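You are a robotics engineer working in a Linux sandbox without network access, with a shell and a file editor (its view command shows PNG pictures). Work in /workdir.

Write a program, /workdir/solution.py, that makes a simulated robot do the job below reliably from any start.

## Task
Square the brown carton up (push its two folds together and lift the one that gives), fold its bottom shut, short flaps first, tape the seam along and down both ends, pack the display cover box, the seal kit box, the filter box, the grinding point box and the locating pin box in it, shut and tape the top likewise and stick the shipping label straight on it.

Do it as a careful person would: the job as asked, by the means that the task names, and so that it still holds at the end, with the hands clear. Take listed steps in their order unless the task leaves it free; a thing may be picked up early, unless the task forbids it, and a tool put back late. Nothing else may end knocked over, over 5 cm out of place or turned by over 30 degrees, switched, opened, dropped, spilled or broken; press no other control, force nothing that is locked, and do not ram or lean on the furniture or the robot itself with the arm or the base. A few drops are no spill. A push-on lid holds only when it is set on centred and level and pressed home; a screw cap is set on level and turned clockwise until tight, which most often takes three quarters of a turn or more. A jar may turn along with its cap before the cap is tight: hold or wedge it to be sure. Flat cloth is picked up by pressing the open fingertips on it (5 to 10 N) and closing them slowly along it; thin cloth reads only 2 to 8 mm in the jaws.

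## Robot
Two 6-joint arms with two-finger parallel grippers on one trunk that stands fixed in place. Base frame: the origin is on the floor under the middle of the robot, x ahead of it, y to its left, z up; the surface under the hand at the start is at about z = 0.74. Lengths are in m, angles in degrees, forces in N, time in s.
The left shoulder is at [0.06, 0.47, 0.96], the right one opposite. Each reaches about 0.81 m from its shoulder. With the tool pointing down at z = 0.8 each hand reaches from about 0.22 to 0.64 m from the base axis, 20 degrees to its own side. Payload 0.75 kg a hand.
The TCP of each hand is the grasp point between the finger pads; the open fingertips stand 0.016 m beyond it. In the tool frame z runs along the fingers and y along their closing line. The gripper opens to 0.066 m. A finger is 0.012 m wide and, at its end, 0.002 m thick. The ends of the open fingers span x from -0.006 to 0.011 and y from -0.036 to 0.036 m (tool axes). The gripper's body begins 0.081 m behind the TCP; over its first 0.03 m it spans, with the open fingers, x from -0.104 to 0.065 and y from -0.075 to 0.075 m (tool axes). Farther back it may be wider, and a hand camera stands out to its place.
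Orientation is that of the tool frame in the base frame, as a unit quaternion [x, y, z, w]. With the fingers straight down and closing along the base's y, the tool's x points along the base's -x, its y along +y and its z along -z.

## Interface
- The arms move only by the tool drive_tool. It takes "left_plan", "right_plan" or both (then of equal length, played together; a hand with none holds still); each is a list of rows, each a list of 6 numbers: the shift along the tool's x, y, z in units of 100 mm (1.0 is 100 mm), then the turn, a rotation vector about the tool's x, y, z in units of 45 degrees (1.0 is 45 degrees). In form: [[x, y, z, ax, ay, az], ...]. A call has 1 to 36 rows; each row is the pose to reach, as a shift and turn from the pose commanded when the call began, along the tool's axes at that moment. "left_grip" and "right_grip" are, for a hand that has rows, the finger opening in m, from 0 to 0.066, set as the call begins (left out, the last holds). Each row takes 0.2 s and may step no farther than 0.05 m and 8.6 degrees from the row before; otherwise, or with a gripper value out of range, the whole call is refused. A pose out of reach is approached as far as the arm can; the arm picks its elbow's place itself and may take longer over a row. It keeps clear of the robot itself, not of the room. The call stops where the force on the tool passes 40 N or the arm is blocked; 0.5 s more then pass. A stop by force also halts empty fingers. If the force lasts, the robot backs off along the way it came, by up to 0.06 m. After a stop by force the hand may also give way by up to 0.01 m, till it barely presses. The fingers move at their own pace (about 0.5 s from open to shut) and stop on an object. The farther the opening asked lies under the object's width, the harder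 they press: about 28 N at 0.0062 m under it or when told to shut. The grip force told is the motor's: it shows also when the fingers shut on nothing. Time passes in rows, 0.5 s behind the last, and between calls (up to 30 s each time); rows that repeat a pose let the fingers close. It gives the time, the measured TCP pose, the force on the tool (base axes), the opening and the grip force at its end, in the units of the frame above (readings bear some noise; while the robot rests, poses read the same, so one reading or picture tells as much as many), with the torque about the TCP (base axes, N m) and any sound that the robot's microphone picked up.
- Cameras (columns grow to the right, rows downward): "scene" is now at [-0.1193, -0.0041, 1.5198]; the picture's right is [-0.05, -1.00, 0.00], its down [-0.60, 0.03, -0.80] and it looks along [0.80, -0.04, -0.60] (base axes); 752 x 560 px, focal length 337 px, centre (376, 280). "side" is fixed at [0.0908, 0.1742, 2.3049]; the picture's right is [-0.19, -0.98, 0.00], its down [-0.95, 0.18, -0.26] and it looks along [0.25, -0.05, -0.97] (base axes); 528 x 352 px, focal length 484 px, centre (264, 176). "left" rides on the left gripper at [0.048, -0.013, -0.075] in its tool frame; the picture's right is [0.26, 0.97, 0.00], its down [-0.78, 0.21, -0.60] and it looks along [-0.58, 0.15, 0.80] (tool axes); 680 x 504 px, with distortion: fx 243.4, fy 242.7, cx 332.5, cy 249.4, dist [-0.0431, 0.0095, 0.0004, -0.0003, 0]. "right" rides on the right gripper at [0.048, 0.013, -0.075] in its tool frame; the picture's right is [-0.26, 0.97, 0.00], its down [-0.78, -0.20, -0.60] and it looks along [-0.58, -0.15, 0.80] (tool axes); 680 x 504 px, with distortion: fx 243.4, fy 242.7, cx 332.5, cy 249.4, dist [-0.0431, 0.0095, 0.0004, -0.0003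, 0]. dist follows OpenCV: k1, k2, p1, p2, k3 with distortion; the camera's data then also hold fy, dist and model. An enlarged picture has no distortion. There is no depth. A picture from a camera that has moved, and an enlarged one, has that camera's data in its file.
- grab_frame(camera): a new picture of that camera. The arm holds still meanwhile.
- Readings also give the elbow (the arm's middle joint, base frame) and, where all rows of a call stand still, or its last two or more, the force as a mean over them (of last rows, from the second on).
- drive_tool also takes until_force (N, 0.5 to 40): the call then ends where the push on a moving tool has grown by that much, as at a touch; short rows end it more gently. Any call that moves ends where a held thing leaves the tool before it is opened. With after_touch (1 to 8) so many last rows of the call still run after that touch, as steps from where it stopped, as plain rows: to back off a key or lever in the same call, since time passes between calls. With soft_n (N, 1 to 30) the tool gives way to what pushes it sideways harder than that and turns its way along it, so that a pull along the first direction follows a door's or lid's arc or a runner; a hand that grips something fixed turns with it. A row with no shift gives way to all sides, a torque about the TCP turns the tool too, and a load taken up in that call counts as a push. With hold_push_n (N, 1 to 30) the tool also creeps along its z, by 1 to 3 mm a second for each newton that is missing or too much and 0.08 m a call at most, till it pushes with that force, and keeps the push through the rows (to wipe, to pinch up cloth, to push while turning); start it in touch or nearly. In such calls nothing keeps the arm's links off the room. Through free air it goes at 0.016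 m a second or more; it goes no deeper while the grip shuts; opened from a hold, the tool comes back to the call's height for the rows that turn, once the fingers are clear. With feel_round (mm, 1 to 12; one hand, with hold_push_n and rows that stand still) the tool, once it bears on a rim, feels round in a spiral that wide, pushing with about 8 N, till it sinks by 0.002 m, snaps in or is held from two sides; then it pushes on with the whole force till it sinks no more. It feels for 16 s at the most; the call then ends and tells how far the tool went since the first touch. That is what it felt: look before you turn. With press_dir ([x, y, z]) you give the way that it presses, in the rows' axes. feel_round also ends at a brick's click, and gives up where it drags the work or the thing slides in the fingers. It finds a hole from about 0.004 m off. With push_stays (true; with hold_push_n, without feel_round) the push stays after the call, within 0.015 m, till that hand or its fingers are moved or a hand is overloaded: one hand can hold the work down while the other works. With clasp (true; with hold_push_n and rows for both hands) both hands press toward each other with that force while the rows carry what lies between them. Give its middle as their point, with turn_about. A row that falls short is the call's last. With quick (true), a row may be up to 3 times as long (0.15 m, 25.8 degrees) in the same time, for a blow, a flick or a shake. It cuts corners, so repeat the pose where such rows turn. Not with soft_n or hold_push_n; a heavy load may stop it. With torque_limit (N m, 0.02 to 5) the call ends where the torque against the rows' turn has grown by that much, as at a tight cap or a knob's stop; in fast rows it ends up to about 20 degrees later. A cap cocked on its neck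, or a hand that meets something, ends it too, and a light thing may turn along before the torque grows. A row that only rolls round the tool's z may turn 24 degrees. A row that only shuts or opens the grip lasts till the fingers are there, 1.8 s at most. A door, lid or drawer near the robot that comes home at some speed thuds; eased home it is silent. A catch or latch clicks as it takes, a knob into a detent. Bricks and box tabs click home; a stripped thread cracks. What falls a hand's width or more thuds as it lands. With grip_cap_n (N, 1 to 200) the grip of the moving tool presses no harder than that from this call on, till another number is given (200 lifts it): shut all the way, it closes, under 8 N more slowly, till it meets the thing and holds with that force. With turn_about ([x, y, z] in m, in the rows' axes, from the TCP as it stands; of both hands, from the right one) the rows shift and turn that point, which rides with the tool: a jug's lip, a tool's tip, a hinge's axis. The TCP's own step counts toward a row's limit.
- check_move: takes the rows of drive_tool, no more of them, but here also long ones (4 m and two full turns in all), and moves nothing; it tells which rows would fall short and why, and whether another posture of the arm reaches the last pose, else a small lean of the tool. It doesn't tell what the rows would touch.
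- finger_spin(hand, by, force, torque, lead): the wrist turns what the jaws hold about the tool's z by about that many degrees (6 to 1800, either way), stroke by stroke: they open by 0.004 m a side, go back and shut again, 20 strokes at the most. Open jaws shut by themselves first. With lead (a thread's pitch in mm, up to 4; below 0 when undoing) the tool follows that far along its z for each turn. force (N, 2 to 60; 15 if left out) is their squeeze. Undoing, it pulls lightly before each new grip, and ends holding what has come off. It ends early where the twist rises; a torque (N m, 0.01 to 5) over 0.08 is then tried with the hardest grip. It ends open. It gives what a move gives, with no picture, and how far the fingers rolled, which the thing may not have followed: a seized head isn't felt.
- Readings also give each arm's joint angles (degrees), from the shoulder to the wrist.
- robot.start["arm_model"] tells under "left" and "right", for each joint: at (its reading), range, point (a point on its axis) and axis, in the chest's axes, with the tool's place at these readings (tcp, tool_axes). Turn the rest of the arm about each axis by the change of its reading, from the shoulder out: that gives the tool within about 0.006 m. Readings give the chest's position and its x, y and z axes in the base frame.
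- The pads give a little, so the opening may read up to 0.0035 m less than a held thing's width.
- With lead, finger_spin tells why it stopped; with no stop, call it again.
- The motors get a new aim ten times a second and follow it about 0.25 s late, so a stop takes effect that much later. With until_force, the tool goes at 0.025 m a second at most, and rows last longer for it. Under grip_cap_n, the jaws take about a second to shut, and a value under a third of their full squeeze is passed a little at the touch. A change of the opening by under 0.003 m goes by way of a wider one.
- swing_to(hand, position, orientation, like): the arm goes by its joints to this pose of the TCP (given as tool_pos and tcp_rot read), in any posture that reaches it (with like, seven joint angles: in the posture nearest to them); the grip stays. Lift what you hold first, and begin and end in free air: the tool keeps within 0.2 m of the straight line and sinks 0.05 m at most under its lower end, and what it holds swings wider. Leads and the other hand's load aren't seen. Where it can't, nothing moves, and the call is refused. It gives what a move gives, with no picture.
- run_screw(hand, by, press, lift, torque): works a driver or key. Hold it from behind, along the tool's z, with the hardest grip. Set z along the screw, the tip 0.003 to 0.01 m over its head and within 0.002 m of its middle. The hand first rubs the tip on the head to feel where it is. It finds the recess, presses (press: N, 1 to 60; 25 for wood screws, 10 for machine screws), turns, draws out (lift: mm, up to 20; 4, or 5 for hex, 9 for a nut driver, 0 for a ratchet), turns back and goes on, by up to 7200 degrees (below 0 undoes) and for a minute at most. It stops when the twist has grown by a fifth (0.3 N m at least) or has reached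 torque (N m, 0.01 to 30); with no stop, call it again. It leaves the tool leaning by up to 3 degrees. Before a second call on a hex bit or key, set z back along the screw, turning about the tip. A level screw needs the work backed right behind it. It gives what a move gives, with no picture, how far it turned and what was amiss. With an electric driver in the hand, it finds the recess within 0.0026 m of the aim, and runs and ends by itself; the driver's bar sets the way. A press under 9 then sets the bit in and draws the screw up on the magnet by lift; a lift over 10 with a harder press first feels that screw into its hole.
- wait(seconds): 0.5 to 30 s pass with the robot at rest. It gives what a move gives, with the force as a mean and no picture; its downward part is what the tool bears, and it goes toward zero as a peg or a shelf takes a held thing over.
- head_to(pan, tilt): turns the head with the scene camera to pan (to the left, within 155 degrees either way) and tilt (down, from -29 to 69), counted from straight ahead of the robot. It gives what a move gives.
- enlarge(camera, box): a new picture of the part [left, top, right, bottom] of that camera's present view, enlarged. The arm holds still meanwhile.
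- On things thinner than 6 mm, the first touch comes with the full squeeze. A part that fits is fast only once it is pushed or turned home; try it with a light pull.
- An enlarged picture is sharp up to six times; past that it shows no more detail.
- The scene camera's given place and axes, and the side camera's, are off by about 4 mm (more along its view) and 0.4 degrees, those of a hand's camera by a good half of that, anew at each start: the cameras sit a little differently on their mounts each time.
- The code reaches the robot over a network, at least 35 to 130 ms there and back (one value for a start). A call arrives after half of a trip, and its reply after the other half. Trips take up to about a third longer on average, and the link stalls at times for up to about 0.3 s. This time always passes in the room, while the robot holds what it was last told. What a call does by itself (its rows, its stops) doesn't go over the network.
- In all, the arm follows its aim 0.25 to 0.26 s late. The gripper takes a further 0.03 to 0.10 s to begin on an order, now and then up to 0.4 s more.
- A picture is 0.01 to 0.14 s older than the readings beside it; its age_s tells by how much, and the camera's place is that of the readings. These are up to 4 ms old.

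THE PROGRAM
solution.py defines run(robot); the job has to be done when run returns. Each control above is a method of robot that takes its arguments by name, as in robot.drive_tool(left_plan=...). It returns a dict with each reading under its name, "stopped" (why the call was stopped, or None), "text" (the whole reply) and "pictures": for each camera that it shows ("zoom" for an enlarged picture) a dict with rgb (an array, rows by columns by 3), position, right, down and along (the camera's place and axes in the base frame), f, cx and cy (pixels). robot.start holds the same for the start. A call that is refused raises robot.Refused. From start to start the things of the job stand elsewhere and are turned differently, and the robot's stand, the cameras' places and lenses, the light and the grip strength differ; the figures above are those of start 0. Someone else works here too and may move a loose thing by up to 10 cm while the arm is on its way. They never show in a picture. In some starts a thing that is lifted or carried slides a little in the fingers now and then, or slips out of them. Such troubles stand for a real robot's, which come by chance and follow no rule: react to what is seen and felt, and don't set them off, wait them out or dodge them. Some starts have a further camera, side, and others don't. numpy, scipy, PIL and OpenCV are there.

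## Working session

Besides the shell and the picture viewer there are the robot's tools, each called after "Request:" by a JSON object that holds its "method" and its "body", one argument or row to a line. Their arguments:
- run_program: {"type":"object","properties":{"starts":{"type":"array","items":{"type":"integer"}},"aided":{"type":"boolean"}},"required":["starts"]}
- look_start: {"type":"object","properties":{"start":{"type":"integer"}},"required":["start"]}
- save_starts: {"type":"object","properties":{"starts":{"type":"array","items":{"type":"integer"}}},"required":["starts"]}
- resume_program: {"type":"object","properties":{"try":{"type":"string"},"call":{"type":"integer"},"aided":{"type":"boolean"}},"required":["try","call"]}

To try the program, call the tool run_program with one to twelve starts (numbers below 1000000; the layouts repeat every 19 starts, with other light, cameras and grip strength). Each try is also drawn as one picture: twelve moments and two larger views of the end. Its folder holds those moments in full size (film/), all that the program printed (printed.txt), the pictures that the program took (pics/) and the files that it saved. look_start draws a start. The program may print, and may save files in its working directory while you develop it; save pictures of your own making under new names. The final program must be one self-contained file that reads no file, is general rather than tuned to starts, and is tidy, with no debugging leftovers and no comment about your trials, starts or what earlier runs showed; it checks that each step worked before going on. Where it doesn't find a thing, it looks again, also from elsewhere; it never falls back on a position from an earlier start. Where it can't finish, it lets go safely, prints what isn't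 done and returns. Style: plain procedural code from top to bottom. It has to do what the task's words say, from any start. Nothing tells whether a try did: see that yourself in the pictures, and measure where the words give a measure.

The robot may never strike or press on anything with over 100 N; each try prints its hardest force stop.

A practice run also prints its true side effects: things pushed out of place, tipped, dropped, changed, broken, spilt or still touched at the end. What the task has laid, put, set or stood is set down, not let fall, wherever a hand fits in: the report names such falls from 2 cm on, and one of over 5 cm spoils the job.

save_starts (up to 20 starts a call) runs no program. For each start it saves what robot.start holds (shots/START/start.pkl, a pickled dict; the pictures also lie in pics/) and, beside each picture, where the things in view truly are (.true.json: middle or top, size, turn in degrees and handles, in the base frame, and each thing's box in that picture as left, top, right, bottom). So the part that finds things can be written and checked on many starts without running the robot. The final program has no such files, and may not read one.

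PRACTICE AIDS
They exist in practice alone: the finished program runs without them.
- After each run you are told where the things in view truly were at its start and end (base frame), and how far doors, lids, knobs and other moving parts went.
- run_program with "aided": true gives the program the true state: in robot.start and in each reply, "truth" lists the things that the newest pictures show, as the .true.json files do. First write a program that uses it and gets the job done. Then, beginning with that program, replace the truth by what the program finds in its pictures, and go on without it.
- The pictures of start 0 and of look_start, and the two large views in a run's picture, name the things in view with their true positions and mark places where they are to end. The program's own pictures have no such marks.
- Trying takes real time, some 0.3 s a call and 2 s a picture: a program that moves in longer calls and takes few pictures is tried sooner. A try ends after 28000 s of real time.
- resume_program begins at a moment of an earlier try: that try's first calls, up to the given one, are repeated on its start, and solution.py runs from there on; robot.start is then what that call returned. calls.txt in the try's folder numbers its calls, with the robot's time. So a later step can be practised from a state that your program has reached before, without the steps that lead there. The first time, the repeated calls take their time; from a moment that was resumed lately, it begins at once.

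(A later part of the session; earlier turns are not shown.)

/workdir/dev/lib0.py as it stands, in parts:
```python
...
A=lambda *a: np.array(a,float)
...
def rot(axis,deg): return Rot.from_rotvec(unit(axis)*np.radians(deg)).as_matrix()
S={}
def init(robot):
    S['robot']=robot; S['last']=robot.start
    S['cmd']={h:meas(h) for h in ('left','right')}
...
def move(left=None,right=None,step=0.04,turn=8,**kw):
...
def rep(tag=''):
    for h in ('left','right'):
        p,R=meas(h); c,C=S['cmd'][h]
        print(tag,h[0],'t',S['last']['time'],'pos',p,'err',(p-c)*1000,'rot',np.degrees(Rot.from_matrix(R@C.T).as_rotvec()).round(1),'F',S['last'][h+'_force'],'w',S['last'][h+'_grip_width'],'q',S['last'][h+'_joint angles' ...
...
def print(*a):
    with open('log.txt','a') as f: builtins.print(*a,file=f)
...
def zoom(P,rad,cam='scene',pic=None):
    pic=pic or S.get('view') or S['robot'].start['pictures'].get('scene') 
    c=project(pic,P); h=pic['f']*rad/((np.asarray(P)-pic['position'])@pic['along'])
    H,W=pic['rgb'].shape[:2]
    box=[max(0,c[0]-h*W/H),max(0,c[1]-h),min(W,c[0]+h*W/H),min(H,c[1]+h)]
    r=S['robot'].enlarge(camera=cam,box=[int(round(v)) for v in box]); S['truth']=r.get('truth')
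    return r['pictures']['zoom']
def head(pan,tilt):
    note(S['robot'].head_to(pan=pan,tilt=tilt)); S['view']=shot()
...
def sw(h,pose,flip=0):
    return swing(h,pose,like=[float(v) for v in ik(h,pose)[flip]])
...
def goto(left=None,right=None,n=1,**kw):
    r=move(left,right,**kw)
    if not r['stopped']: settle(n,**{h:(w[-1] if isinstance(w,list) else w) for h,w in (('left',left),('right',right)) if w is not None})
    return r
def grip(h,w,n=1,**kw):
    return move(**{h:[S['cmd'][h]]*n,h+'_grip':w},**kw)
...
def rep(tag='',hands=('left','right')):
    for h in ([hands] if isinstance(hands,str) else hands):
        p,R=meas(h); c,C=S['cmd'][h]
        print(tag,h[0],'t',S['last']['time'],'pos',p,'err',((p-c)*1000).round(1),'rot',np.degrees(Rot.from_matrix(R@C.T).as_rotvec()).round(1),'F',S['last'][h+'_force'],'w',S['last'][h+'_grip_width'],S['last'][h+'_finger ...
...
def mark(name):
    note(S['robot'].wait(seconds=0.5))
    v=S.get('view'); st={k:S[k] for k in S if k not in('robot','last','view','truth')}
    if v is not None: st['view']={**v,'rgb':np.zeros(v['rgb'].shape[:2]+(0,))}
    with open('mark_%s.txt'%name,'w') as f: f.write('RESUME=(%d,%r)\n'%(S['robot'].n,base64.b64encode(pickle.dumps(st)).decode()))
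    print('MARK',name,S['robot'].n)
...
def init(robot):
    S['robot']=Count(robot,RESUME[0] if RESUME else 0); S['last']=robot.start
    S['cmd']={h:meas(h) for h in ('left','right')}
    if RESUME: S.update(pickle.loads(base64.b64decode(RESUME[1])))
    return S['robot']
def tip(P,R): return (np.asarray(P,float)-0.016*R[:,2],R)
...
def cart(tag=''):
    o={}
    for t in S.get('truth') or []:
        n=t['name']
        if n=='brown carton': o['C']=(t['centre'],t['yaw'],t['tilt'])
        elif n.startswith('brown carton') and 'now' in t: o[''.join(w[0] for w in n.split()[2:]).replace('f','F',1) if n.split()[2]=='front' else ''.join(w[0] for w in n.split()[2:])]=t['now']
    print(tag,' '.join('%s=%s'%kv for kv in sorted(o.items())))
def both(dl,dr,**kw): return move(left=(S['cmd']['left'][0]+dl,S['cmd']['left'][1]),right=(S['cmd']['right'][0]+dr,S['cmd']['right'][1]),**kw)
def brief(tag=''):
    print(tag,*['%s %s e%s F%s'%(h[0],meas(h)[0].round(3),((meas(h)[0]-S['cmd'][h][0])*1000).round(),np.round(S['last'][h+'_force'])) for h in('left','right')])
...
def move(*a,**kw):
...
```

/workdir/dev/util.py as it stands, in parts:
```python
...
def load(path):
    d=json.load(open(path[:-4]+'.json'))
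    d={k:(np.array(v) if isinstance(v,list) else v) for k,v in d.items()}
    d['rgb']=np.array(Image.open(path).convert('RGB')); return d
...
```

```bash
cd /workdir; ls; cat mk.sh show.sh last.sh; cat dev/lib0.py
```

```text
__pycache__
dev
last.sh
mk.sh
mont.py
pics
runs
shots
show.sh
solution.py
start0
cat /workdir/dev/lib0.py /workdir/dev/kin.py $1 /workdir/dev/e.py > /workdir/solution.py; python3 -m py_compile /workdir/solution.py
[ -n "$1" ] && head -c 14 $1; true
# show.sh cols scale [runs back]
for d in $(/workdir/last.sh ${3:-1}); do echo $d; cat $d/log.txt 2>/dev/null; tail -c 1500 $d/printed.txt; done
d=$(/workdir/last.sh); cd $d/pics; python3 /workdir/mont.py /tmp/a.png ${1:-3} ${2:-0.8} $(ls *.png | grep -v ^000 | grep -v scene)
ls -d /workdir/runs/* | sort | tail -${1:-1}
import numpy as np, time
from scipy.spatial.transform import Rotation as Rot, Slerp
np.set_printoptions(precision=4, suppress=True, linewidth=200)
A=lambda *a: np.array(a,float)
def unit(v): v=np.asarray(v,float); return v/np.linalg.norm(v)
def frame(z,y=None,x=None):
    z=unit(z)
    if y is not None:
        y=np.asarray(y,float); y=unit(y-z*(y@z)); x=np.cross(y,z)
    else:
        x=np.asarray(x,float); x=unit(x-z*(x@z)); y=np.cross(z,x)
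    return np.column_stack([x,y,z])
def rot(axis,deg): return Rot.from_rotvec(unit(axis)*np.radians(deg)).as_matrix()
S={}
def init(robot):
    S['robot']=robot; S['last']=robot.start
    S['cmd']={h:meas(h) for h in ('left','right')}
def meas(h,r=None):
    r=r or S['last']
    return np.array(r[h+'_tool_pos']),Rot.from_quat(r[h+'_tcp_rot']).as_matrix()
def note(r):
    if 'left_tool_pos' in r or 'right_tool_pos' in r: S['last']={**S['last'],**r}
    return r
def interp(a,b,t):
    return a[0]+(b[0]-a[0])*t, a[1]@Rot.from_rotvec(Rot.from_matrix(a[1].T@b[1]).as_rotvec()*t).as_matrix()
def move(left=None,right=None,step=0.04,turn=8,**kw):
    ways={h:(w if isinstance(w,list) else [w]) for h,w in (('left',left),('right',right)) if w is not None}
    n=max(len(w) for w in ways.values())
    for h in ways: ways[h]=[S['cmd'][h]]+ways[h]+[ways[h][-1]]*(n-len(ways[h]))
    rows={h:[] for h in ways}
    for i in range(n):
        k=1
        for w in ways.values():
            k=max(k,int(np.ceil(np.linalg.norm(w[i+1][0]-w[i][0])/step)),int(np.ceil(np.degrees(Rot.from_matrix(w[i][1].T@w[i+1][1]).magnitude())/turn)))
        for h,w in ways.items(): rows[h]+=[interp(w[i],w[i+1],(j+1)/k) for j in range(k)]
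    N=len(next(iter(rows.values())))
    for s in range(0,N,36):
        args=dict(kw)
        for h in rows:
            p0,R0=S['cmd'][h]
            args[h+'_plan']=[[float(v) for v in np.r_[R0.T@(p-p0)*10,Rot.from_matrix(R0.T@R).as_rotvec()/np.radians(45)]] for p,R in rows[h][s:s+36]]
        r=note(S['robot'].drive_tool(**args))
        if r['stopped']:
            print('STOP',r['stopped'])
            for h in rows: S['cmd'][h]=meas(h)
            return r
        for h in rows: S['cmd'][h]=rows[h][s:s+36][-1]
    return r
def rep(tag=''):
    for h in ('left','right'):
        p,R=meas(h); c,C=S['cmd'][h]
        print(tag,h[0],'t',S['last']['time'],'pos',p,'err',(p-c)*1000,'rot',np.degrees(Rot.from_matrix(R@C.T).as_rotvec()).round(1),'F',S['last'][h+'_force'],'w',S['last'][h+'_grip_width'],'q',S['last'][h+'_joint angles'])
import builtins
def print(*a):
    with open('log.txt','a') as f: builtins.print(*a,file=f)
def project(pic,P):
    d=np.asarray(P,float)-pic['position']
    u,v,w=d@pic['right'],d@pic['down'],d@pic['along']
    return np.stack([pic['cx']+pic['f']*u/w,pic['cy']+pic['f']*v/w],-1)
def swing(h,pose,**kw):
    r=note(S['robot'].swing_to(hand=h,position=[float(v) for v in pose[0]],orientation=[float(v) for v in Rot.from_matrix(pose[1]).as_quat()],**kw))
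    S['cmd'][h]=pose
    if r['stopped']: print('SWING STOP',r['stopped'])
    return r
def shot(cam='scene'):
    r=S['robot'].grab_frame(camera=cam); S['truth']=r.get('truth'); return r['pictures'][cam]
def zoom(P,rad,cam='scene',pic=None):
    pic=pic or S.get('view') or S['robot'].start['pictures'].get('scene') 
    c=project(pic,P); h=pic['f']*rad/((np.asarray(P)-pic['position'])@pic['along'])
    H,W=pic['rgb'].shape[:2]
    box=[max(0,c[0]-h*W/H),max(0,c[1]-h),min(W,c[0]+h*W/H),min(H,c[1]+h)]
    r=S['robot'].enlarge(camera=cam,box=[int(round(v)) for v in box]); S['truth']=r.get('truth')
    return r['pictures']['zoom']
def head(pan,tilt):
    note(S['robot'].head_to(pan=pan,tilt=tilt)); S['view']=shot()
def truth(tag=''):
    for t in S.get('truth') or []:
        if 'carton' in t['name'] or 'gun' in t['name'] or 'tape' in t['name'] or 'shipping' in t['name']:
            print(tag,{k:v for k,v in t.items() if k not in('box','shut_open','moves','handles')})
D=frame([0,0,-1],y=[0,1,0])
X,Y,Z=np.eye(3)
def sw(h,pose,flip=0):
    return swing(h,pose,like=[float(v) for v in ik(h,pose)[flip]])
def settle(n=2,gain=1.0,**tg):
    for i in range(n):
        a={}
        for h,t in tg.items():
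            m=meas(h); c=S['cmd'][h]
            a[h]=(c[0]+gain*(t[0]-m[0]),Rot.from_rotvec(gain*Rot.from_matrix(t[1]@m[1].T).as_rotvec()).as_matrix()@c[1])
        move(**a)
def goto(left=None,right=None,n=1,**kw):
    r=move(left,right,**kw)
    if not r['stopped']: settle(n,**{h:(w[-1] if isinstance(w,list) else w) for h,w in (('left',left),('right',right)) if w is not None})
    return r
def grip(h,w,n=1,**kw):
    return move(**{h:[S['cmd'][h]]*n,h+'_grip':w},**kw)
def thing(n):
    for t in S.get('truth') or []:
        if t['name']==n: return t
def rep(tag='',hands=('left','right')):
    for h in ([hands] if isinstance(hands,str) else hands):
        p,R=meas(h); c,C=S['cmd'][h]
        print(tag,h[0],'t',S['last']['time'],'pos',p,'err',((p-c)*1000).round(1),'rot',np.degrees(Rot.from_matrix(R@C.T).as_rotvec()).round(1),'F',S['last'][h+'_force'],'w',S['last'][h+'_grip_width'],S['last'][h+'_finger_force'],'q',np.delete(S['last'][h+'_joint angles'],2).round(0))
def rel(h,d,R=None,about=None,**kw):
    p,C=S['cmd'][h]
    if R is None: R=np.eye(3)
    if about is None: about=p
    return move(**{h:(about+R@(p-about)+np.asarray(d,float),R@C)},**kw)
class Count:
    def __init__(s,r,n): s._r=r; s.n=n; s.start=r.start; s.Refused=r.Refused
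    def __getattr__(s,k):
        f=getattr(s._r,k)
        def g(**kw):
            r=f(**kw); s.n+=1; return r
        return g
import pickle,base64
def mark(name):
    note(S['robot'].wait(seconds=0.5))
    v=S.get('view'); st={k:S[k] for k in S if k not in('robot','last','view','truth')}
    if v is not None: st['view']={**v,'rgb':np.zeros(v['rgb'].shape[:2]+(0,))}
    with open('mark_%s.txt'%name,'w') as f: f.write('RESUME=(%d,%r)\n'%(S['robot'].n,base64.b64encode(pickle.dumps(st)).decode()))
    print('MARK',name,S['robot'].n)
RESUME=None
def init(robot):
    S['robot']=Count(robot,RESUME[0] if RESUME else 0); S['last']=robot.start
    S['cmd']={h:meas(h) for h in ('left','right')}
    if RESUME: S.update(pickle.loads(base64.b64decode(RESUME[1])))
    return S['robot']
def tip(P,R): return (np.asarray(P,float)-0.016*R[:,2],R)
def aim(az,pitch,roll=0):
    """tool pointing to azimuth az, pitch below horizontal; big camera on top"""
    return rot(Z,az)@rot(Y,pitch)@rot(X,roll)@np.array([[0,0,1],[0,1,0],[-1,0,0.]])
def cart(tag=''):
    o={}
    for t in S.get('truth') or []:
        n=t['name']
        if n=='brown carton': o['C']=(t['centre'],t['yaw'],t['tilt'])
        elif n.startswith('brown carton') and 'now' in t: o[''.join(w[0] for w in n.split()[2:]).replace('f','F',1) if n.split()[2]=='front' else ''.join(w[0] for w in n.split()[2:])]=t['now']
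    print(tag,' '.join('%s=%s'%kv for kv in sorted(o.items())))
def both(dl,dr,**kw): return move(left=(S['cmd']['left'][0]+dl,S['cmd']['left'][1]),right=(S['cmd']['right'][0]+dr,S['cmd']['right'][1]),**kw)
def brief(tag=''):
    print(tag,*['%s %s e%s F%s'%(h[0],meas(h)[0].round(3),((meas(h)[0]-S['cmd'][h][0])*1000).round(),np.round(S['last'][h+'_force'])) for h in('left','right')])
import json
_move=move
def move(*a,**kw):
    r=_move(*a,**kw)
    if not r['stopped'] and 'hold_push_n' not in kw:
        with open('arm.jsonl','a') as f:
            for h in ('left','right'):
                if kw.get(h) is not None or (a and h=='left' and a[0] is not None) or (len(a)>1 and h=='right' and a[1] is not None):
                    f.write(json.dumps([h,S['cmd'][h][0].tolist(),S['cmd'][h][1].tolist(),r[h+'_joint angles'],r[h+'_force'],r[h+'_ft_torque'],r[h+'_tool_pos'],r[h+'_tcp_rot']])+'\n')
    return r
```

```bash
cd /workdir; cat dev/kin.py; cat dev/e.py; cat dev/util.py; ls runs; cat /tmp/ma.txt
```

```text
def _Rx(a): c,s=np.cos(a),np.sin(a); return np.array([[1,0,0],[0,c,-s],[0,s,c]])
def _Ry(a): c,s=np.cos(a),np.sin(a); return np.array([[c,0,s],[0,1,0],[-s,0,c]])
def _Rz(a): c,s=np.cos(a),np.sin(a); return np.array([[c,-s,0],[s,c,0],[0,0,1]])
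_R0=np.array([[0,0,1],[0,1,0],[-1,0,0.]])
_M=np.diag([1,-1,1.])
def fk(h,q):
    q=np.radians(q); sh=np.array([0.06,-0.47,0.96])
    R=_Rz(q[0])@_Ry(q[1]); el=sh+R@[0.0595,0,0.3]
    R=R@_Ry(q[3]-np.pi/2); wr=el+R@[0.3,0,0]
    R=R@_Rx(q[4])@_Ry(q[5])@_Rx(q[6]); p=wr+R@[0.1997,0,0]; R=R@_R0
    if h=='left': return _M@p,_M@R@_M,_M@el,_M@wr
    return p,R,el,wr
def ik(h,pose):
    """both wrist postures, and wrist distance"""
    p,R=pose
    if h=='left': p,R=_M@p,_M@R@_M
    w=p-0.1997*R[:,2]-[0.06,-0.47,0.96]; d=np.linalg.norm(w); a=np.hypot(0.0595,0.3); b=0.3
    q1=np.arctan2(w[1],w[0]); r=np.hypot(w[0],w[1])
    dd=min(d,a+b-1e-4)
    up=np.arctan2(w[2],r)+np.arccos(np.clip((a*a+dd*dd-b*b)/(2*a*dd),-1,1))
    q2=np.arctan2(0.3,0.0595)-up
    fore=np.arctan2(w[2],r)-np.arccos(np.clip((b*b+dd*dd-a*a)/(2*b*dd),-1,1))
    q4=-fore-q2+np.pi/2
    W=(_Rz(q1)@_Ry(-fore)).T@R@_R0.T
    q6=np.arccos(np.clip(W[0,0],-1,1)); q5=np.arctan2(W[1,0],-W[2,0]); q7=np.arctan2(W[0,1],W[0,2])
    wrap=lambda x:(x+np.pi)%(2*np.pi)-np.pi
    return np.degrees([q1,q2,0,q4,q5,q6,q7]),np.degrees([q1,q2,0,q4,wrap(q5+np.pi),-q6,wrap(q7+np.pi)]),d
def jac(h,q):
    q=np.array(q,float); p,R,_,_=fk(h,q); J=[]
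    for i in (0,1,3,4,5,6):
        d=q.copy(); d[i]+=1e-3; p2,R2,_,_=fk(h,d)
        J.append(np.r_[p2-p,Rot.from_matrix(R2@R.T).as_rotvec()]/np.radians(1e-3))
    return np.array(J).T
def near(h,pose,q):
    a,b,_=ik(h,pose); q=np.asarray(q,float)
    return a if abs((a[4]-q[4]+180)%360-180)<90 else b
def run(robot):
    robot=init(robot)
    rng=np.random.default_rng(1)
    sw('right',tip([0.35,-0.3,0.95],aim(40,75))); sw('left',tip([0.35,0.3,0.95],aim(-40,75)))
    for i in range(40):
        tg={}
        for h,s in (('left',1),('right',-1)):
            while True:
                P=A(rng.uniform(0.28,0.55),s*rng.uniform(0.12,0.4),rng.uniform(0.88,1.05)); R=aim(-s*rng.uniform(0,100),rng.uniform(45,95),rng.uniform(-40,40))
                q,_,d=ik(h,tip(P,R))
                if d<0.57 and 30<q[5]<110 and abs(q[4])<80 and abs(q[6])<140: break
            tg[h]=tip(P,R)
        move(**tg)
        d=rng.normal(size=3)*0.012; both(d,d)
        if i%4==0: move(left=[S['cmd']['left']]*5,right=[S['cmd']['right']]*5)
import numpy as np, json, cv2
from PIL import Image
def load(path):
    d=json.load(open(path[:-4]+'.json'))
    d={k:(np.array(v) if isinstance(v,list) else v) for k,v in d.items()}
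    d['rgb']=np.array(Image.open(path).convert('RGB')); return d
def proj(pic,P):
    d=np.asarray(P,float)-pic['position']
    u,v,w=d@pic['right'],d@pic['down'],d@pic['along']
    x,y=u/w,v/w
    if 'dist' in pic:
        k1,k2,p1,p2,k3=pic['dist']; r2=x*x+y*y; g=1+k1*r2+k2*r2*r2
        x,y=x*g+2*p1*x*y+p2*(r2+2*x*x),y*g+p1*(r2+2*y*y)+2*p2*x*y
    return np.stack([pic['cx']+pic['f']*x,pic['cy']+pic.get('fy',pic['f'])*y],-1)
def ray(pic,u,v):
    return pic['along']+pic['right']*(u-pic['cx'])/pic['f']+pic['down']*(v-pic['cy'])/pic['f']
def onz(pic,u,v,z):
    d=ray(pic,u,v); return pic['position']+d*(z-pic['position'][2])/d[2]
def topview(pic,x0,x1,y0,y1,z,res,grid=0.02):
    xs=np.arange(x1,x0,-res); ys=np.arange(y1,y0,-res)
    P=np.stack(np.broadcast_arrays(xs[:,None],ys[None,:],z),-1)
    uv=proj(pic,P).astype(np.float32)-0.5
    im=cv2.remap(pic['rgb'],uv[...,0],uv[...,1],cv2.INTER_LINEAR)
    if grid:
        o=im.copy()
        for x in np.arange(np.ceil(x0/grid)*grid,x1,grid):
            r=int(round((x1-x)/res)); cv2.line(o,(0,r),(im.shape[1],r),(0,255,255),1); cv2.putText(im,'%.2f'%x,(0,r),0,0.4,(0,0,0));cv2.putText(o,'%.2f'%x,(0,r),0,0.4,(0,0,0))
        for y in np.arange(np.ceil(y0/grid)*grid,y1,grid):
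            c=int(round((y1-y)/res)); cv2.line(o,(c,0),(c,im.shape[0]),(0,255,255),1); cv2.putText(im,'%.2f'%y,(c-15,10),0,0.35,(0,0,0));cv2.putText(o,'%.2f'%y,(c-15,10),0,0.35,(0,0,0))
        im=cv2.addWeighted(im,0.7,o,0.3,0)
    return im
002_start0
003_start0
004_start0
005_start2
006_start2
007_start2
008_start2
009_start2
010_start2
011_start2
012_start2
013_start9
RESUME=(15,'gASVMQMAAAAAAAB9lCiMA2NtZJR9lCiMBGxlZnSUjBZudW1weS5fY29yZS5tdWx0aWFycmF5lIwMX3JlY29uc3RydWN0lJOUjAVudW1weZSMB25kYXJyYXmUk5RLAIWUQwFilIeUUpQoSwFLA4WUaAeMBWR0eXBllJOUjAJmOJSJiIeUUpQoSwOMATyUTk5OSv////9K/////0sAdJRiiUMYCmgibHh63T/0udqK/WXPPyBj7lpCPug/lHSUYmgGaAlLAIWUaAuHlFKUKEsBSwNLA4aUaBOJQ0iYbUhvmGSRvzjRh04u/O8/AMki6tT6mb/SbBKV4TfoP8BGdsGLjW6/ng/8uWHq5L9nwZciqejkvxAffPDBB5+/5h+yyng06L+UdJRihpSMBXJpZ2h0lGgGaAlLAIWUaAuHlFKUKEsBSwOFlGgTiUMYPL1SliGO3T9tNIC3QILCvy7/If32deg/lHSUYmgGaAlLAIWUaAuHlFKUKEsBSwNLA4aUaBOJQ0imX/6T8hmQv/tA6Vst/O+/MAvC+i/Rmr/LpyCRECjqvzBSPnBlT2K/lw7S+j1v4j84Axj2hG3iv0CbSf4bMp8/3AMq7qYk6r+UdJRihpR1jAR2aWV3lH2UKIwIcG9zaXRpb26UaAZoCUsAhZRoC4eUUpQoSwFLA4WUaBOJQxiRfvs6cM7Av95xio7k8m8/YOXQItv59z+UdJRijAVyaWdodJRoBmgJSwCFlGgLh5RSlChLAUsDhZRoE4lDGGPuWkI+6Kk/hXzQs1n1778AAAAAAAAAAJR0lGKMBGRvd26UaAZoCUsAhZRoC4eUUpQoSwFLA4WUaBOJQxhvgQTFjzHpv1mGONbFbaS/VFInoImw47+UdJRijAVhbG9uZ5RoBmgJSwCFlGgLh5RSlChLAUsDhZRoE4lDGESLbOf7qeM/3nGKjuTynz9E+u3rwDnpv5R0lGKMAWaUR0B3aAAAAAAAjAJjeJRHQHeAAAAAAACMAmN5lEdAcYAAAAAAAIwFYWdlX3OURz+VgQYk3S8bjANyZ2KUaAZoCUsAhZRoC4eUUpQoSwFNMAJN8AJLAIeUaBOJQwCUdJRidXUu')
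```

Request:
{"method": "look_start", "body": {
  "start": 9
}}

```text
time: 0.0
left_tool_pos: [0.3294, 0.3526, 0.9887]
left_tcp_rot: [0.002, 1.0, 0.004, -0.008]
left_force: [0.2, -0.4, 0.3]
left_ft_torque: [-0.02, 0.04, -0.03]
left_grip_width: 0.0659
left_finger_force: 0.1
left_joint angles: [23.6, -9.8, 0.0, 114.8, -0.1, 76.1, 23.4]
left_elbow: [0.0669, 0.467, 1.2659]
right_tool_pos: [0.2869, 0.0011, 0.9993]
right_tcp_rot: [-0.003, 1.0, -0.011, -0.006]
right_force: [0.1, 0.3, 0.3]
right_ft_torque: [-0.04, -0.01, 0.02]
right_grip_width: 0.0659
right_finger_force: 0.0
right_joint angles: [64.3, 37.7, 0.0, 45.1, 0.1, 98.7, 63.8]
right_elbow: [0.1599, -0.2621, 1.161]
chest position: [-0.0003, 0.0001, 0.9601]
chest axes: [[1.0, -0.0004, 0.0], [0.0004, 1.0, 0.0], [0.0, 0.0, 1.0]]
head pan, tilt: [6.2, 47.7]
pictures: runs/014_start9/pics/000_scene.png, runs/014_start9/pics/000_right.png, runs/014_start9/pics/000_left.png, runs/014_start9/pics/000_side.png
```

```bash
cd /workdir; ls shots/9 shots/9/pics; python3 -c "
import json,glob
for f in glob.glob('shots/9/pics/*scene*.true.json'):
    d=json.load(open(f))
    for t in (d if isinstance(d,list) else d.get('things',d)): print(t)
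"; cat runs/012_start2/printed.txt | tail -30; ls runs/012_start2
```

```text
shots/9:
pics
start.pkl

shots/9/pics:
000_left.json
000_left.png
000_left.true.json
000_right.json
000_right.png
000_right.true.json
000_scene.json
000_scene.png
000_scene.true.json
000_side.json
000_side.png
000_side.true.json
{'name': 'brown carton', 'centre': [0.365, 0.125, 0.742], 'size': [0.22, 0.101, 0.004], 'yaw': -90.0, 'tilt': 0, 'foot_top_z': [0.74, 0.743]}
{'name': 'display cover box', 'centre': [0.272, 0.505, 0.752], 'size': [0.11, 0.058, 0.024], 'yaw': -140.0, 'tilt': 0, 'foot_top_z': [0.74, 0.764], 'box': [170, 328, 210, 375]}
{'name': 'brown carton inside', 'top': [0.32, 0.125, 0.818], 'size': [0.208, 0.138], 'yaw': -90.0}
{'name': 'seal kit box', 'centre': [0.482, 0.479, 0.752], 'size': [0.05, 0.05, 0.025], 'yaw': 111.0, 'tilt': 0, 'foot_top_z': [0.74, 0.765], 'box': [222, 277, 243, 299]}
{'name': 'filter box', 'centre': [0.377, 0.296, 0.758], 'size': [0.06, 0.036, 0.036], 'yaw': -62.0, 'tilt': 0, 'foot_top_z': [0.74, 0.776], 'box': [271, 311, 299, 336]}
{'name': 'grinding point box', 'centre': [0.383, 0.47, 0.751], 'size': [0.045, 0.055, 0.022], 'yaw': 166.0, 'tilt': 0, 'foot_top_z': [0.74, 0.762], 'box': [207, 305, 237, 329]}
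{'name': 'locating pin box', 'centre': [0.348, -0.465, 0.754], 'size': [0.04, 0.055, 0.028], 'yaw': 28.0, 'tilt': 0, 'foot_top_z': [0.74, 0.768], 'box': [578, 352, 613, 379]}
{'name': 'shipping label', 'centre': [0.5, 0.37, 0.815], 'size': [0.076, 0.114, 0.0], 'yaw': -90.0, 'tilt': 0, 'foot_top_z': [0.814, 0.816], 'box': [247, 256, 287, 289]}
{'name': 'brown carton back bottom flap', 'centre': [0.276, -0.025, 0.751], 'handles': [[0.246, -0.061, 0.751]], 'moves': 'turns', 'axis': [0.0, -1.0, 0.0], 'pivot': [0.314, -0.025, 0.751], 'now': 0.0, 'shut_open': [90.0, 0.0], 'box': [360, 354, 454, 394]}
{'name': 'brown carton back wall', 'centre': [0.365, -0.025, 0.751], 'moves': 'turns', 'axis': [-1.0, 0.0, 0.0], 'pivot': [0.365, -0.135, 0.749], 'now': 178.0, 'shut_open': [90.0, 0.0], 'box': [362, 320, 455, 364]}
{'name': 'brown carton front bottom flap', 'centre': [0.276, 0.125, 0.742], 'handles': [[0.246, 0.161, 0.742]], 'moves': 'turns', 'axis': [0.0, 1.0, 0.0], 'pivot': [0.314, 0.125, 0.742], 'now': 0.0, 'shut_open': [90.0, 0.0], 'box': [296, 356, 388, 389]}
{'name': 'label feeder', 'centre': [0.526, 0.37, 0.777], 'size': [0.12, 0.118, 0.075], 'yaw': -90.0, 'tilt': 0, 'foot_top_z': [0.74, 0.815], 'box': [246, 249, 301, 297]}
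{'name': 'brown carton left bottom flap', 'centre': [0.28, 0.16, 0.748], 'handles': [[0.25, 0.136, 0.749]], 'moves': 'turns', 'axis': [0.0, -1.0, 0.03], 'pivot': [0.318, 0.16, 0.748], 'now': 0.0, 'shut_open': [90.0, 0.0], 'box': [296, 348, 362, 382]}
{'name': 'brown carton back top flap', 'centre': [0.454, -0.025, 0.751], 'handles': [[0.484, -0.025, 0.751]], 'moves': 'turns', 'axis': [0.0, 1.0, 0.0], 'pivot': [0.416, -0.025, 0.751], 'now': 0.0, 'shut_open': [90.0, 0.0], 'box': [370, 299, 452, 328]}
{'name': 'brown carton left wall', 'centre': [0.365, 0.16, 0.748], 'moves': 'turns', 'axis': [-1.0, 0.0, 0.0], 'pivot': [0.365, 0.085, 0.749], 'now': 2.0, 'shut_open': [90.0, 0.0], 'box': [303, 317, 368, 353]}
{'name': 'brown carton front top flap', 'centre': [0.454, 0.125, 0.742], 'handles': [[0.484, 0.125, 0.742]], 'moves': 'turns', 'axis': [0.0, -1.0, 0.0], 'pivot': [0.416, 0.125, 0.742], 'now': 0.0, 'shut_open': [90.0, 0.0], 'box': [320, 295, 373, 321]}
arm.jsonl
calls.txt
film
film.png
log.txt
pics
printed.txt
solution.py
```

View /workdir/runs/014_start9/pics/000_scene.png

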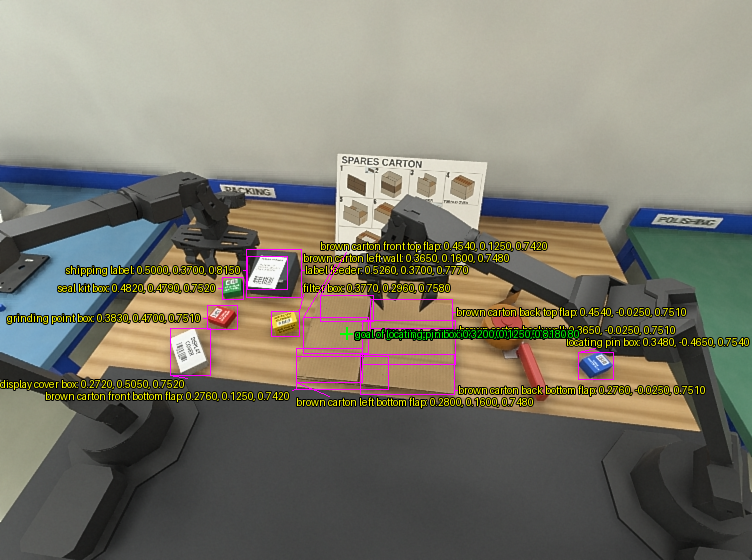

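View /workdir/runs/012_start2/film.png

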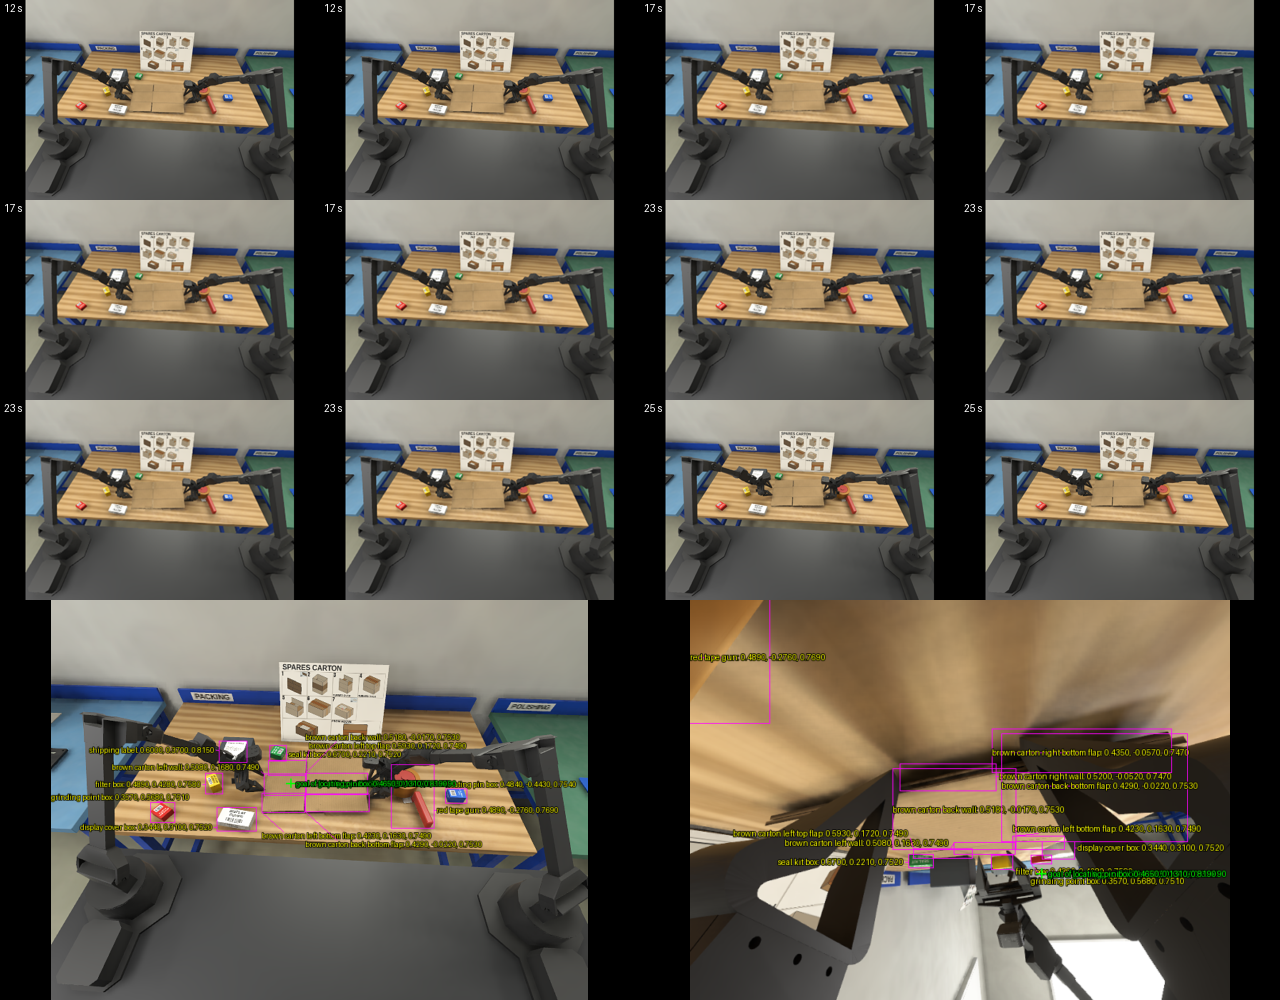

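```bash
cd /workdir; cat runs/012_start2/log.txt; sed -n '/^def run/,$p' runs/012_start2/solution.py;  sed -n '/^def run/,$p' runs/010_start2/solution.py
```

```text
in l [0.463 0.247 0.759] e[7. 9. 1.] F[2. 4. 4.] r [ 0.465 -0.147  0.766] e[  9. -10.   2.] F[ 0. -3.  2.]
in l [0.463 0.246 0.759] e[12. 17.  1.] F[4. 6. 5.] r [ 0.466 -0.147  0.765] e[ 17. -18.   1.] F[ 3. -5.  1.]
in l [0.462 0.244 0.759] e[17. 23.  1.] F[4. 9. 5.] r [ 0.466 -0.148  0.765] e[ 23. -27.   0.] F[  5. -10.   6.]
 C=([0.469, 0.129, 0.742], -86.0, 0) bbf=0.0 bw=178.0 lbf=0.0 ltf=0.0 lw=2.0 rbf=-0.0 rw=2.0
in l [0.462 0.242 0.759] e[22. 29.  1.] F[ 4. 12.  7.] r [ 0.467 -0.148  0.764] e[ 30. -35.   0.] F[  4. -14.   8.]
in l [0.462 0.243 0.759] e[27. 38.  2.] F[ 4. 18.  9.] r [ 0.469 -0.148  0.765] e[ 38. -43.   0.] F[  6. -15.   7.]
in l [0.462 0.243 0.759] e[32. 46.  2.] F[ 4. 22. 10.] r [ 0.47  -0.147  0.765] e[ 44. -51.   1.] F[  4. -22.  11.]
 C=([0.471, 0.128, 0.742], -85.0, 0) bbf=-0.8 bw=178.0 lbf=0.0 ltf=0.0 lw=2.0 rbf=1.1 rw=2.0
STOP stopped in row 2 (right hand): the arm was blocked (hand on something outside); the commanded pose is now the measured one
in l [0.462 0.243 0.76 ] e[0. 0. 0.] F[-2.  0.  2.] r [ 0.47  -0.147  0.765] e[0. 0. 0.] F[-2. -0.  2.]
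 C=([0.471, 0.128, 0.742], -85.0, 0) bbf=-0.8 bw=178.0 lbf=0.0 ltf=0.0 lw=2.0 rbf=1.1 rw=2.0
stopped in row 8 (right hand): the force on the tool passed its limit at 40 N (the readings are from after the stop); the commanded pose is now the measured one ["left joints allow a turn about the tool's z of", "right joints allow a turn about the tool's z of", 'stopped in row 8 (right hand)']
 l [0.481 0.245 0.762] e[19.  2.  2.] F[1. 1. 3.] r [ 0.484 -0.145  0.765] e[14.  2. -0.] F[4. 0. 3.]
 C=([0.489, 0.13, 0.743], -86.0, 0) bbf=-0.8 bw=178.0 lbf=0.0 ltf=0.0 lw=2.0 rbf=1.1 rw=2.0
stopped in row 9 (right hand): the force on the tool passed its limit at 40 N (the readings are from after the stop); the commanded pose is now the measured one ["left joints allow a turn about the tool's z of", "right joints allow a turn about the tool's z of", 'stopped in row 9 (right hand)']
 l [0.502 0.249 0.763] e[40.  6.  3.] F[ 3. -0. -0.] r [ 0.5   -0.143  0.765] e[30.  5. -0.] F[5. 2. 2.]
 C=([0.51, 0.133, 0.743], -87.0, 0) bbf=-0.8 bw=178.0 lbf=0.0 ltf=0.0 lw=2.0 rbf=1.0 rw=2.0
def run(robot):
    robot=init(robot)
    C=A(0.465,0.05,0.8)
    for i in range(12):
        r=both(-0.008*Y-0.005*X,0.008*Y-0.006*X,step=0.008); brief('in'); 
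        if i%3==2 or r['stopped']: zoom(C,0.22); cart()
        if r['stopped']: break
    r=robot.drive_tool(left_plan=[[0]*6]*20,right_plan=[[0]*6]*20,clasp=True,hold_push_n=30); note(r); print(r['stopped'],[k for k in r if len(k)>25]); brief(); zoom(C,0.22); cart()
    r=robot.drive_tool(left_plan=[[0]*6]*20,right_plan=[[0]*6]*20,clasp=True,hold_push_n=30); note(r); print(r['stopped'],[k for k in r if len(k)>25]); brief(); zoom(C,0.22); cart()
def run(robot):
    robot=init(robot)
    RR=aim(90,55); RL=aim(-90,50)
    sw('right',tip([0.465,-0.155,0.88],RR)); sw('left',tip([0.465,0.25,0.88],RL)); head(3,52)
    goto(right=tip([0.465,-0.15,0.77],RR),left=tip([0.465,0.25,0.77],RL)); rep('over')
    C=A(0.465,0.05,0.8)
    zoom(C,0.22)
    move(right=(S['cmd']['right'][0]-0.033*Z,RR),left=(S['cmd']['left'][0]-0.033*Z,RL),step=0.015); rep('down')
    def both(dl,dr,**kw): return move(left=(S['cmd']['left'][0]+dl,S['cmd']['left'][1]),right=(S['cmd']['right'][0]+dr,S['cmd']['right'][1]),**kw)
    for i in range(3):
        both(-0.008*Y,0.008*Y,step=0.008); rep('in'); zoom(C,0.22); cart()
    mark('a')
    a0=0
    for a in (10,20,35,50,70,90,105):
        f=lambda a:A(0,-0.15*np.cos(np.radians(a)),0.15*np.sin(np.radians(a)))
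        both(0*Y,f(a)-f(a0),step=0.01); a0=a; rep(a); zoom(C,0.22); cart()
    both(0.03*Y+0.0*Z,-0.08*Y,step=0.01); zoom(C,0.22); cart()
    note(robot.wait(seconds=10)); zoom(C,0.22); cart()
```

```bash
cd /workdir; cat > dev/e.py <<'E'
def run(robot):
    robot=init(robot)
    x=0.365
    RR=rot(X,8)@D; RL=rot(X,-30)@D
    sw('right',tip([x,-0.15,0.88],RR)); sw('left',tip([x,0.25,0.88],RL)); head(3,55)
    grip('left',0);grip('right',0)
    goto(right=tip([x,-0.15,0.77],RR),left=tip([x,0.25,0.77],RL)); rep('over')
    C=A(x,0.05,0.8)
    move(right=(S['cmd']['right'][0]-0.03*Z,RR),left=(S['cmd']['left'][0]-0.033*Z,RL),step=0.015); rep('down')
    zoom(C,0.22)
    mark('a')
    for i in range(6):
        r=both(-0.008*Y,0.008*Y,step=0.008); brief('in')
        if i%2: zoom(C,0.22); cart()
    mark('b')
    a0=0
    for a in (4,8,14,20,35,50):
        f=lambda a:A(0,-0.15*np.cos(np.radians(a)),0.15*np.sin(np.radians(a)))
        both(0*Y,f(a)-f(a0),step=0.01); a0=a; brief(a); zoom(C,0.22); cart()
E
./mk.sh
```

```text
(no output)
```

Request:
{"method": "run_program", "body": {
  "starts": [9],
  "aided": true
}}

```text
start 9: the program ran to its end; ended at 27 s after 33 calls; force stops 1, the hardest at 40 N; side effects: none; picture: runs/015_start9/film.png
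truly, at the start (base frame, m): brown carton middle [0.365, 0.125, 0.742], turned -90.0 degrees; display cover box middle [0.272, 0.505, 0.752], turned -140.0 degrees; brown carton inside top [0.32, 0.125, 0.818], turned -90.0 degrees; seal kit box middle [0.482, 0.479, 0.752], turned 111.0 degrees; filter box middle [0.377, 0.296, 0.758], turned -62.0 degrees; grinding point box middle [0.383, 0.47, 0.751], turned 166.0 degrees; locating pin box middle [0.348, -0.465, 0.754], turned 28.0 degrees; shipping label middle [0.5, 0.37, 0.815], turned -90.0 degrees; brown carton back bottom flap middle [0.276, -0.025, 0.751], turned to 0.0 degrees (shut 90.0, open 0.0); brown carton back wall middle [0.365, -0.025, 0.751], turned to 178.0 degrees (shut 90.0, open 0.0); brown carton front bottom flap middle [0.276, 0.125, 0.742], turned to 0.0 degrees (shut 90.0, open 0.0); label feeder middle [0.526, 0.37, 0.777], turned -90.0 degrees; brown carton left bottom flap middle [0.28, 0.16, 0.748], turned to 0.0 degrees (shut 90.0, open 0.0); brown carton back top flap middle [0.454, -0.025, 0.751], turned to 0.0 degrees (shut 90.0, open 0.0); brown carton left wall middle [0.365, 0.16, 0.748], turned to 2.0 degrees (shut 90.0, open 0.0); brown carton front top flap middle [0.454, 0.125, 0.742], turned to 0.0 degrees (shut 90.0, open 0.0)
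truly, at the end (base frame, m): brown carton middle [0.363, 0.155, 0.742], turned -89.0 degrees; display cover box middle [0.272, 0.505, 0.752], turned -140.0 degrees; brown carton inside top [0.319, 0.155, 0.818], turned -89.0 degrees; seal kit box middle [0.482, 0.479, 0.752], turned 111.0 degrees; filter box middle [0.376, 0.3, 0.758], turned -58.0 degrees; grinding point box middle [0.383, 0.47, 0.751], turned 166.0 degrees; locating pin box middle [0.348, -0.465, 0.754], turned 28.0 degrees; shipping label middle [0.5, 0.37, 0.815], turned -90.0 degrees; brown carton left wall middle [0.363, 0.19, 0.748], turned to 2.0 degrees (shut 90.0, open 0.0); brown carton left top flap middle [0.448, 0.191, 0.748], turned to 0.0 degrees (shut 90.0, open 0.0); brown carton front top flap middle [0.452, 0.156, 0.742], turned to 0.0 degrees (shut 90.0, open 0.0); brown carton left bottom flap middle [0.278, 0.189, 0.748], turned to 0.0 degrees (shut 90.0, open 0.0); brown carton front bottom flap middle [0.274, 0.154, 0.742], turned to 0.0 degrees (shut 90.0, open 0.0); brown carton back wall middle [0.365, 0.005, 0.751], turned to 178.0 degrees (shut 90.0, open 0.0); brown carton back bottom flap middle [0.276, 0.004, 0.751], turned to 0.0 degrees (shut 90.0, open 0.0); brown carton back top flap middle [0.454, 0.006, 0.751], turned to 0.0 degrees (shut 90.0, open 0.0)
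truly, parts that move: brown carton back bottom flap turns from 90 (shut) to 0 (open) degrees: 0 at the start, 0 to 0 on the way, 0 at the end; brown carton back wall turns from 90 (shut) to 0 (open) degrees: 178 at the start, 178 to 178 on the way, 178 at the end; brown carton front bottom flap turns from 90 (shut) to 0 (open) degrees: 0 at the start, 0 to 0 on the way, 0 at the end; brown carton left bottom flap turns from 90 (shut) to 0 (open) degrees: 0 at the start, 0 to 0 on the way, 0 at the end; brown carton back top flap turns from 90 (shut) to 0 (open) degrees: 0 at the start, 0 to 0 on the way, 0 at the end; brown carton left wall turns from 90 (shut) to 0 (open) degrees: 2 at the start, 2 to 2 on the way, 2 at the end; brown carton front top flap turns from 90 (shut) to 0 (open) degrees: 0 at the start, 0 to 0 on the way, 0 at the end; brown carton left top flap turns from 90 (shut) to 0 (open) degrees: 0 at the start, 0 to 0 on the way, 0 at the end
```

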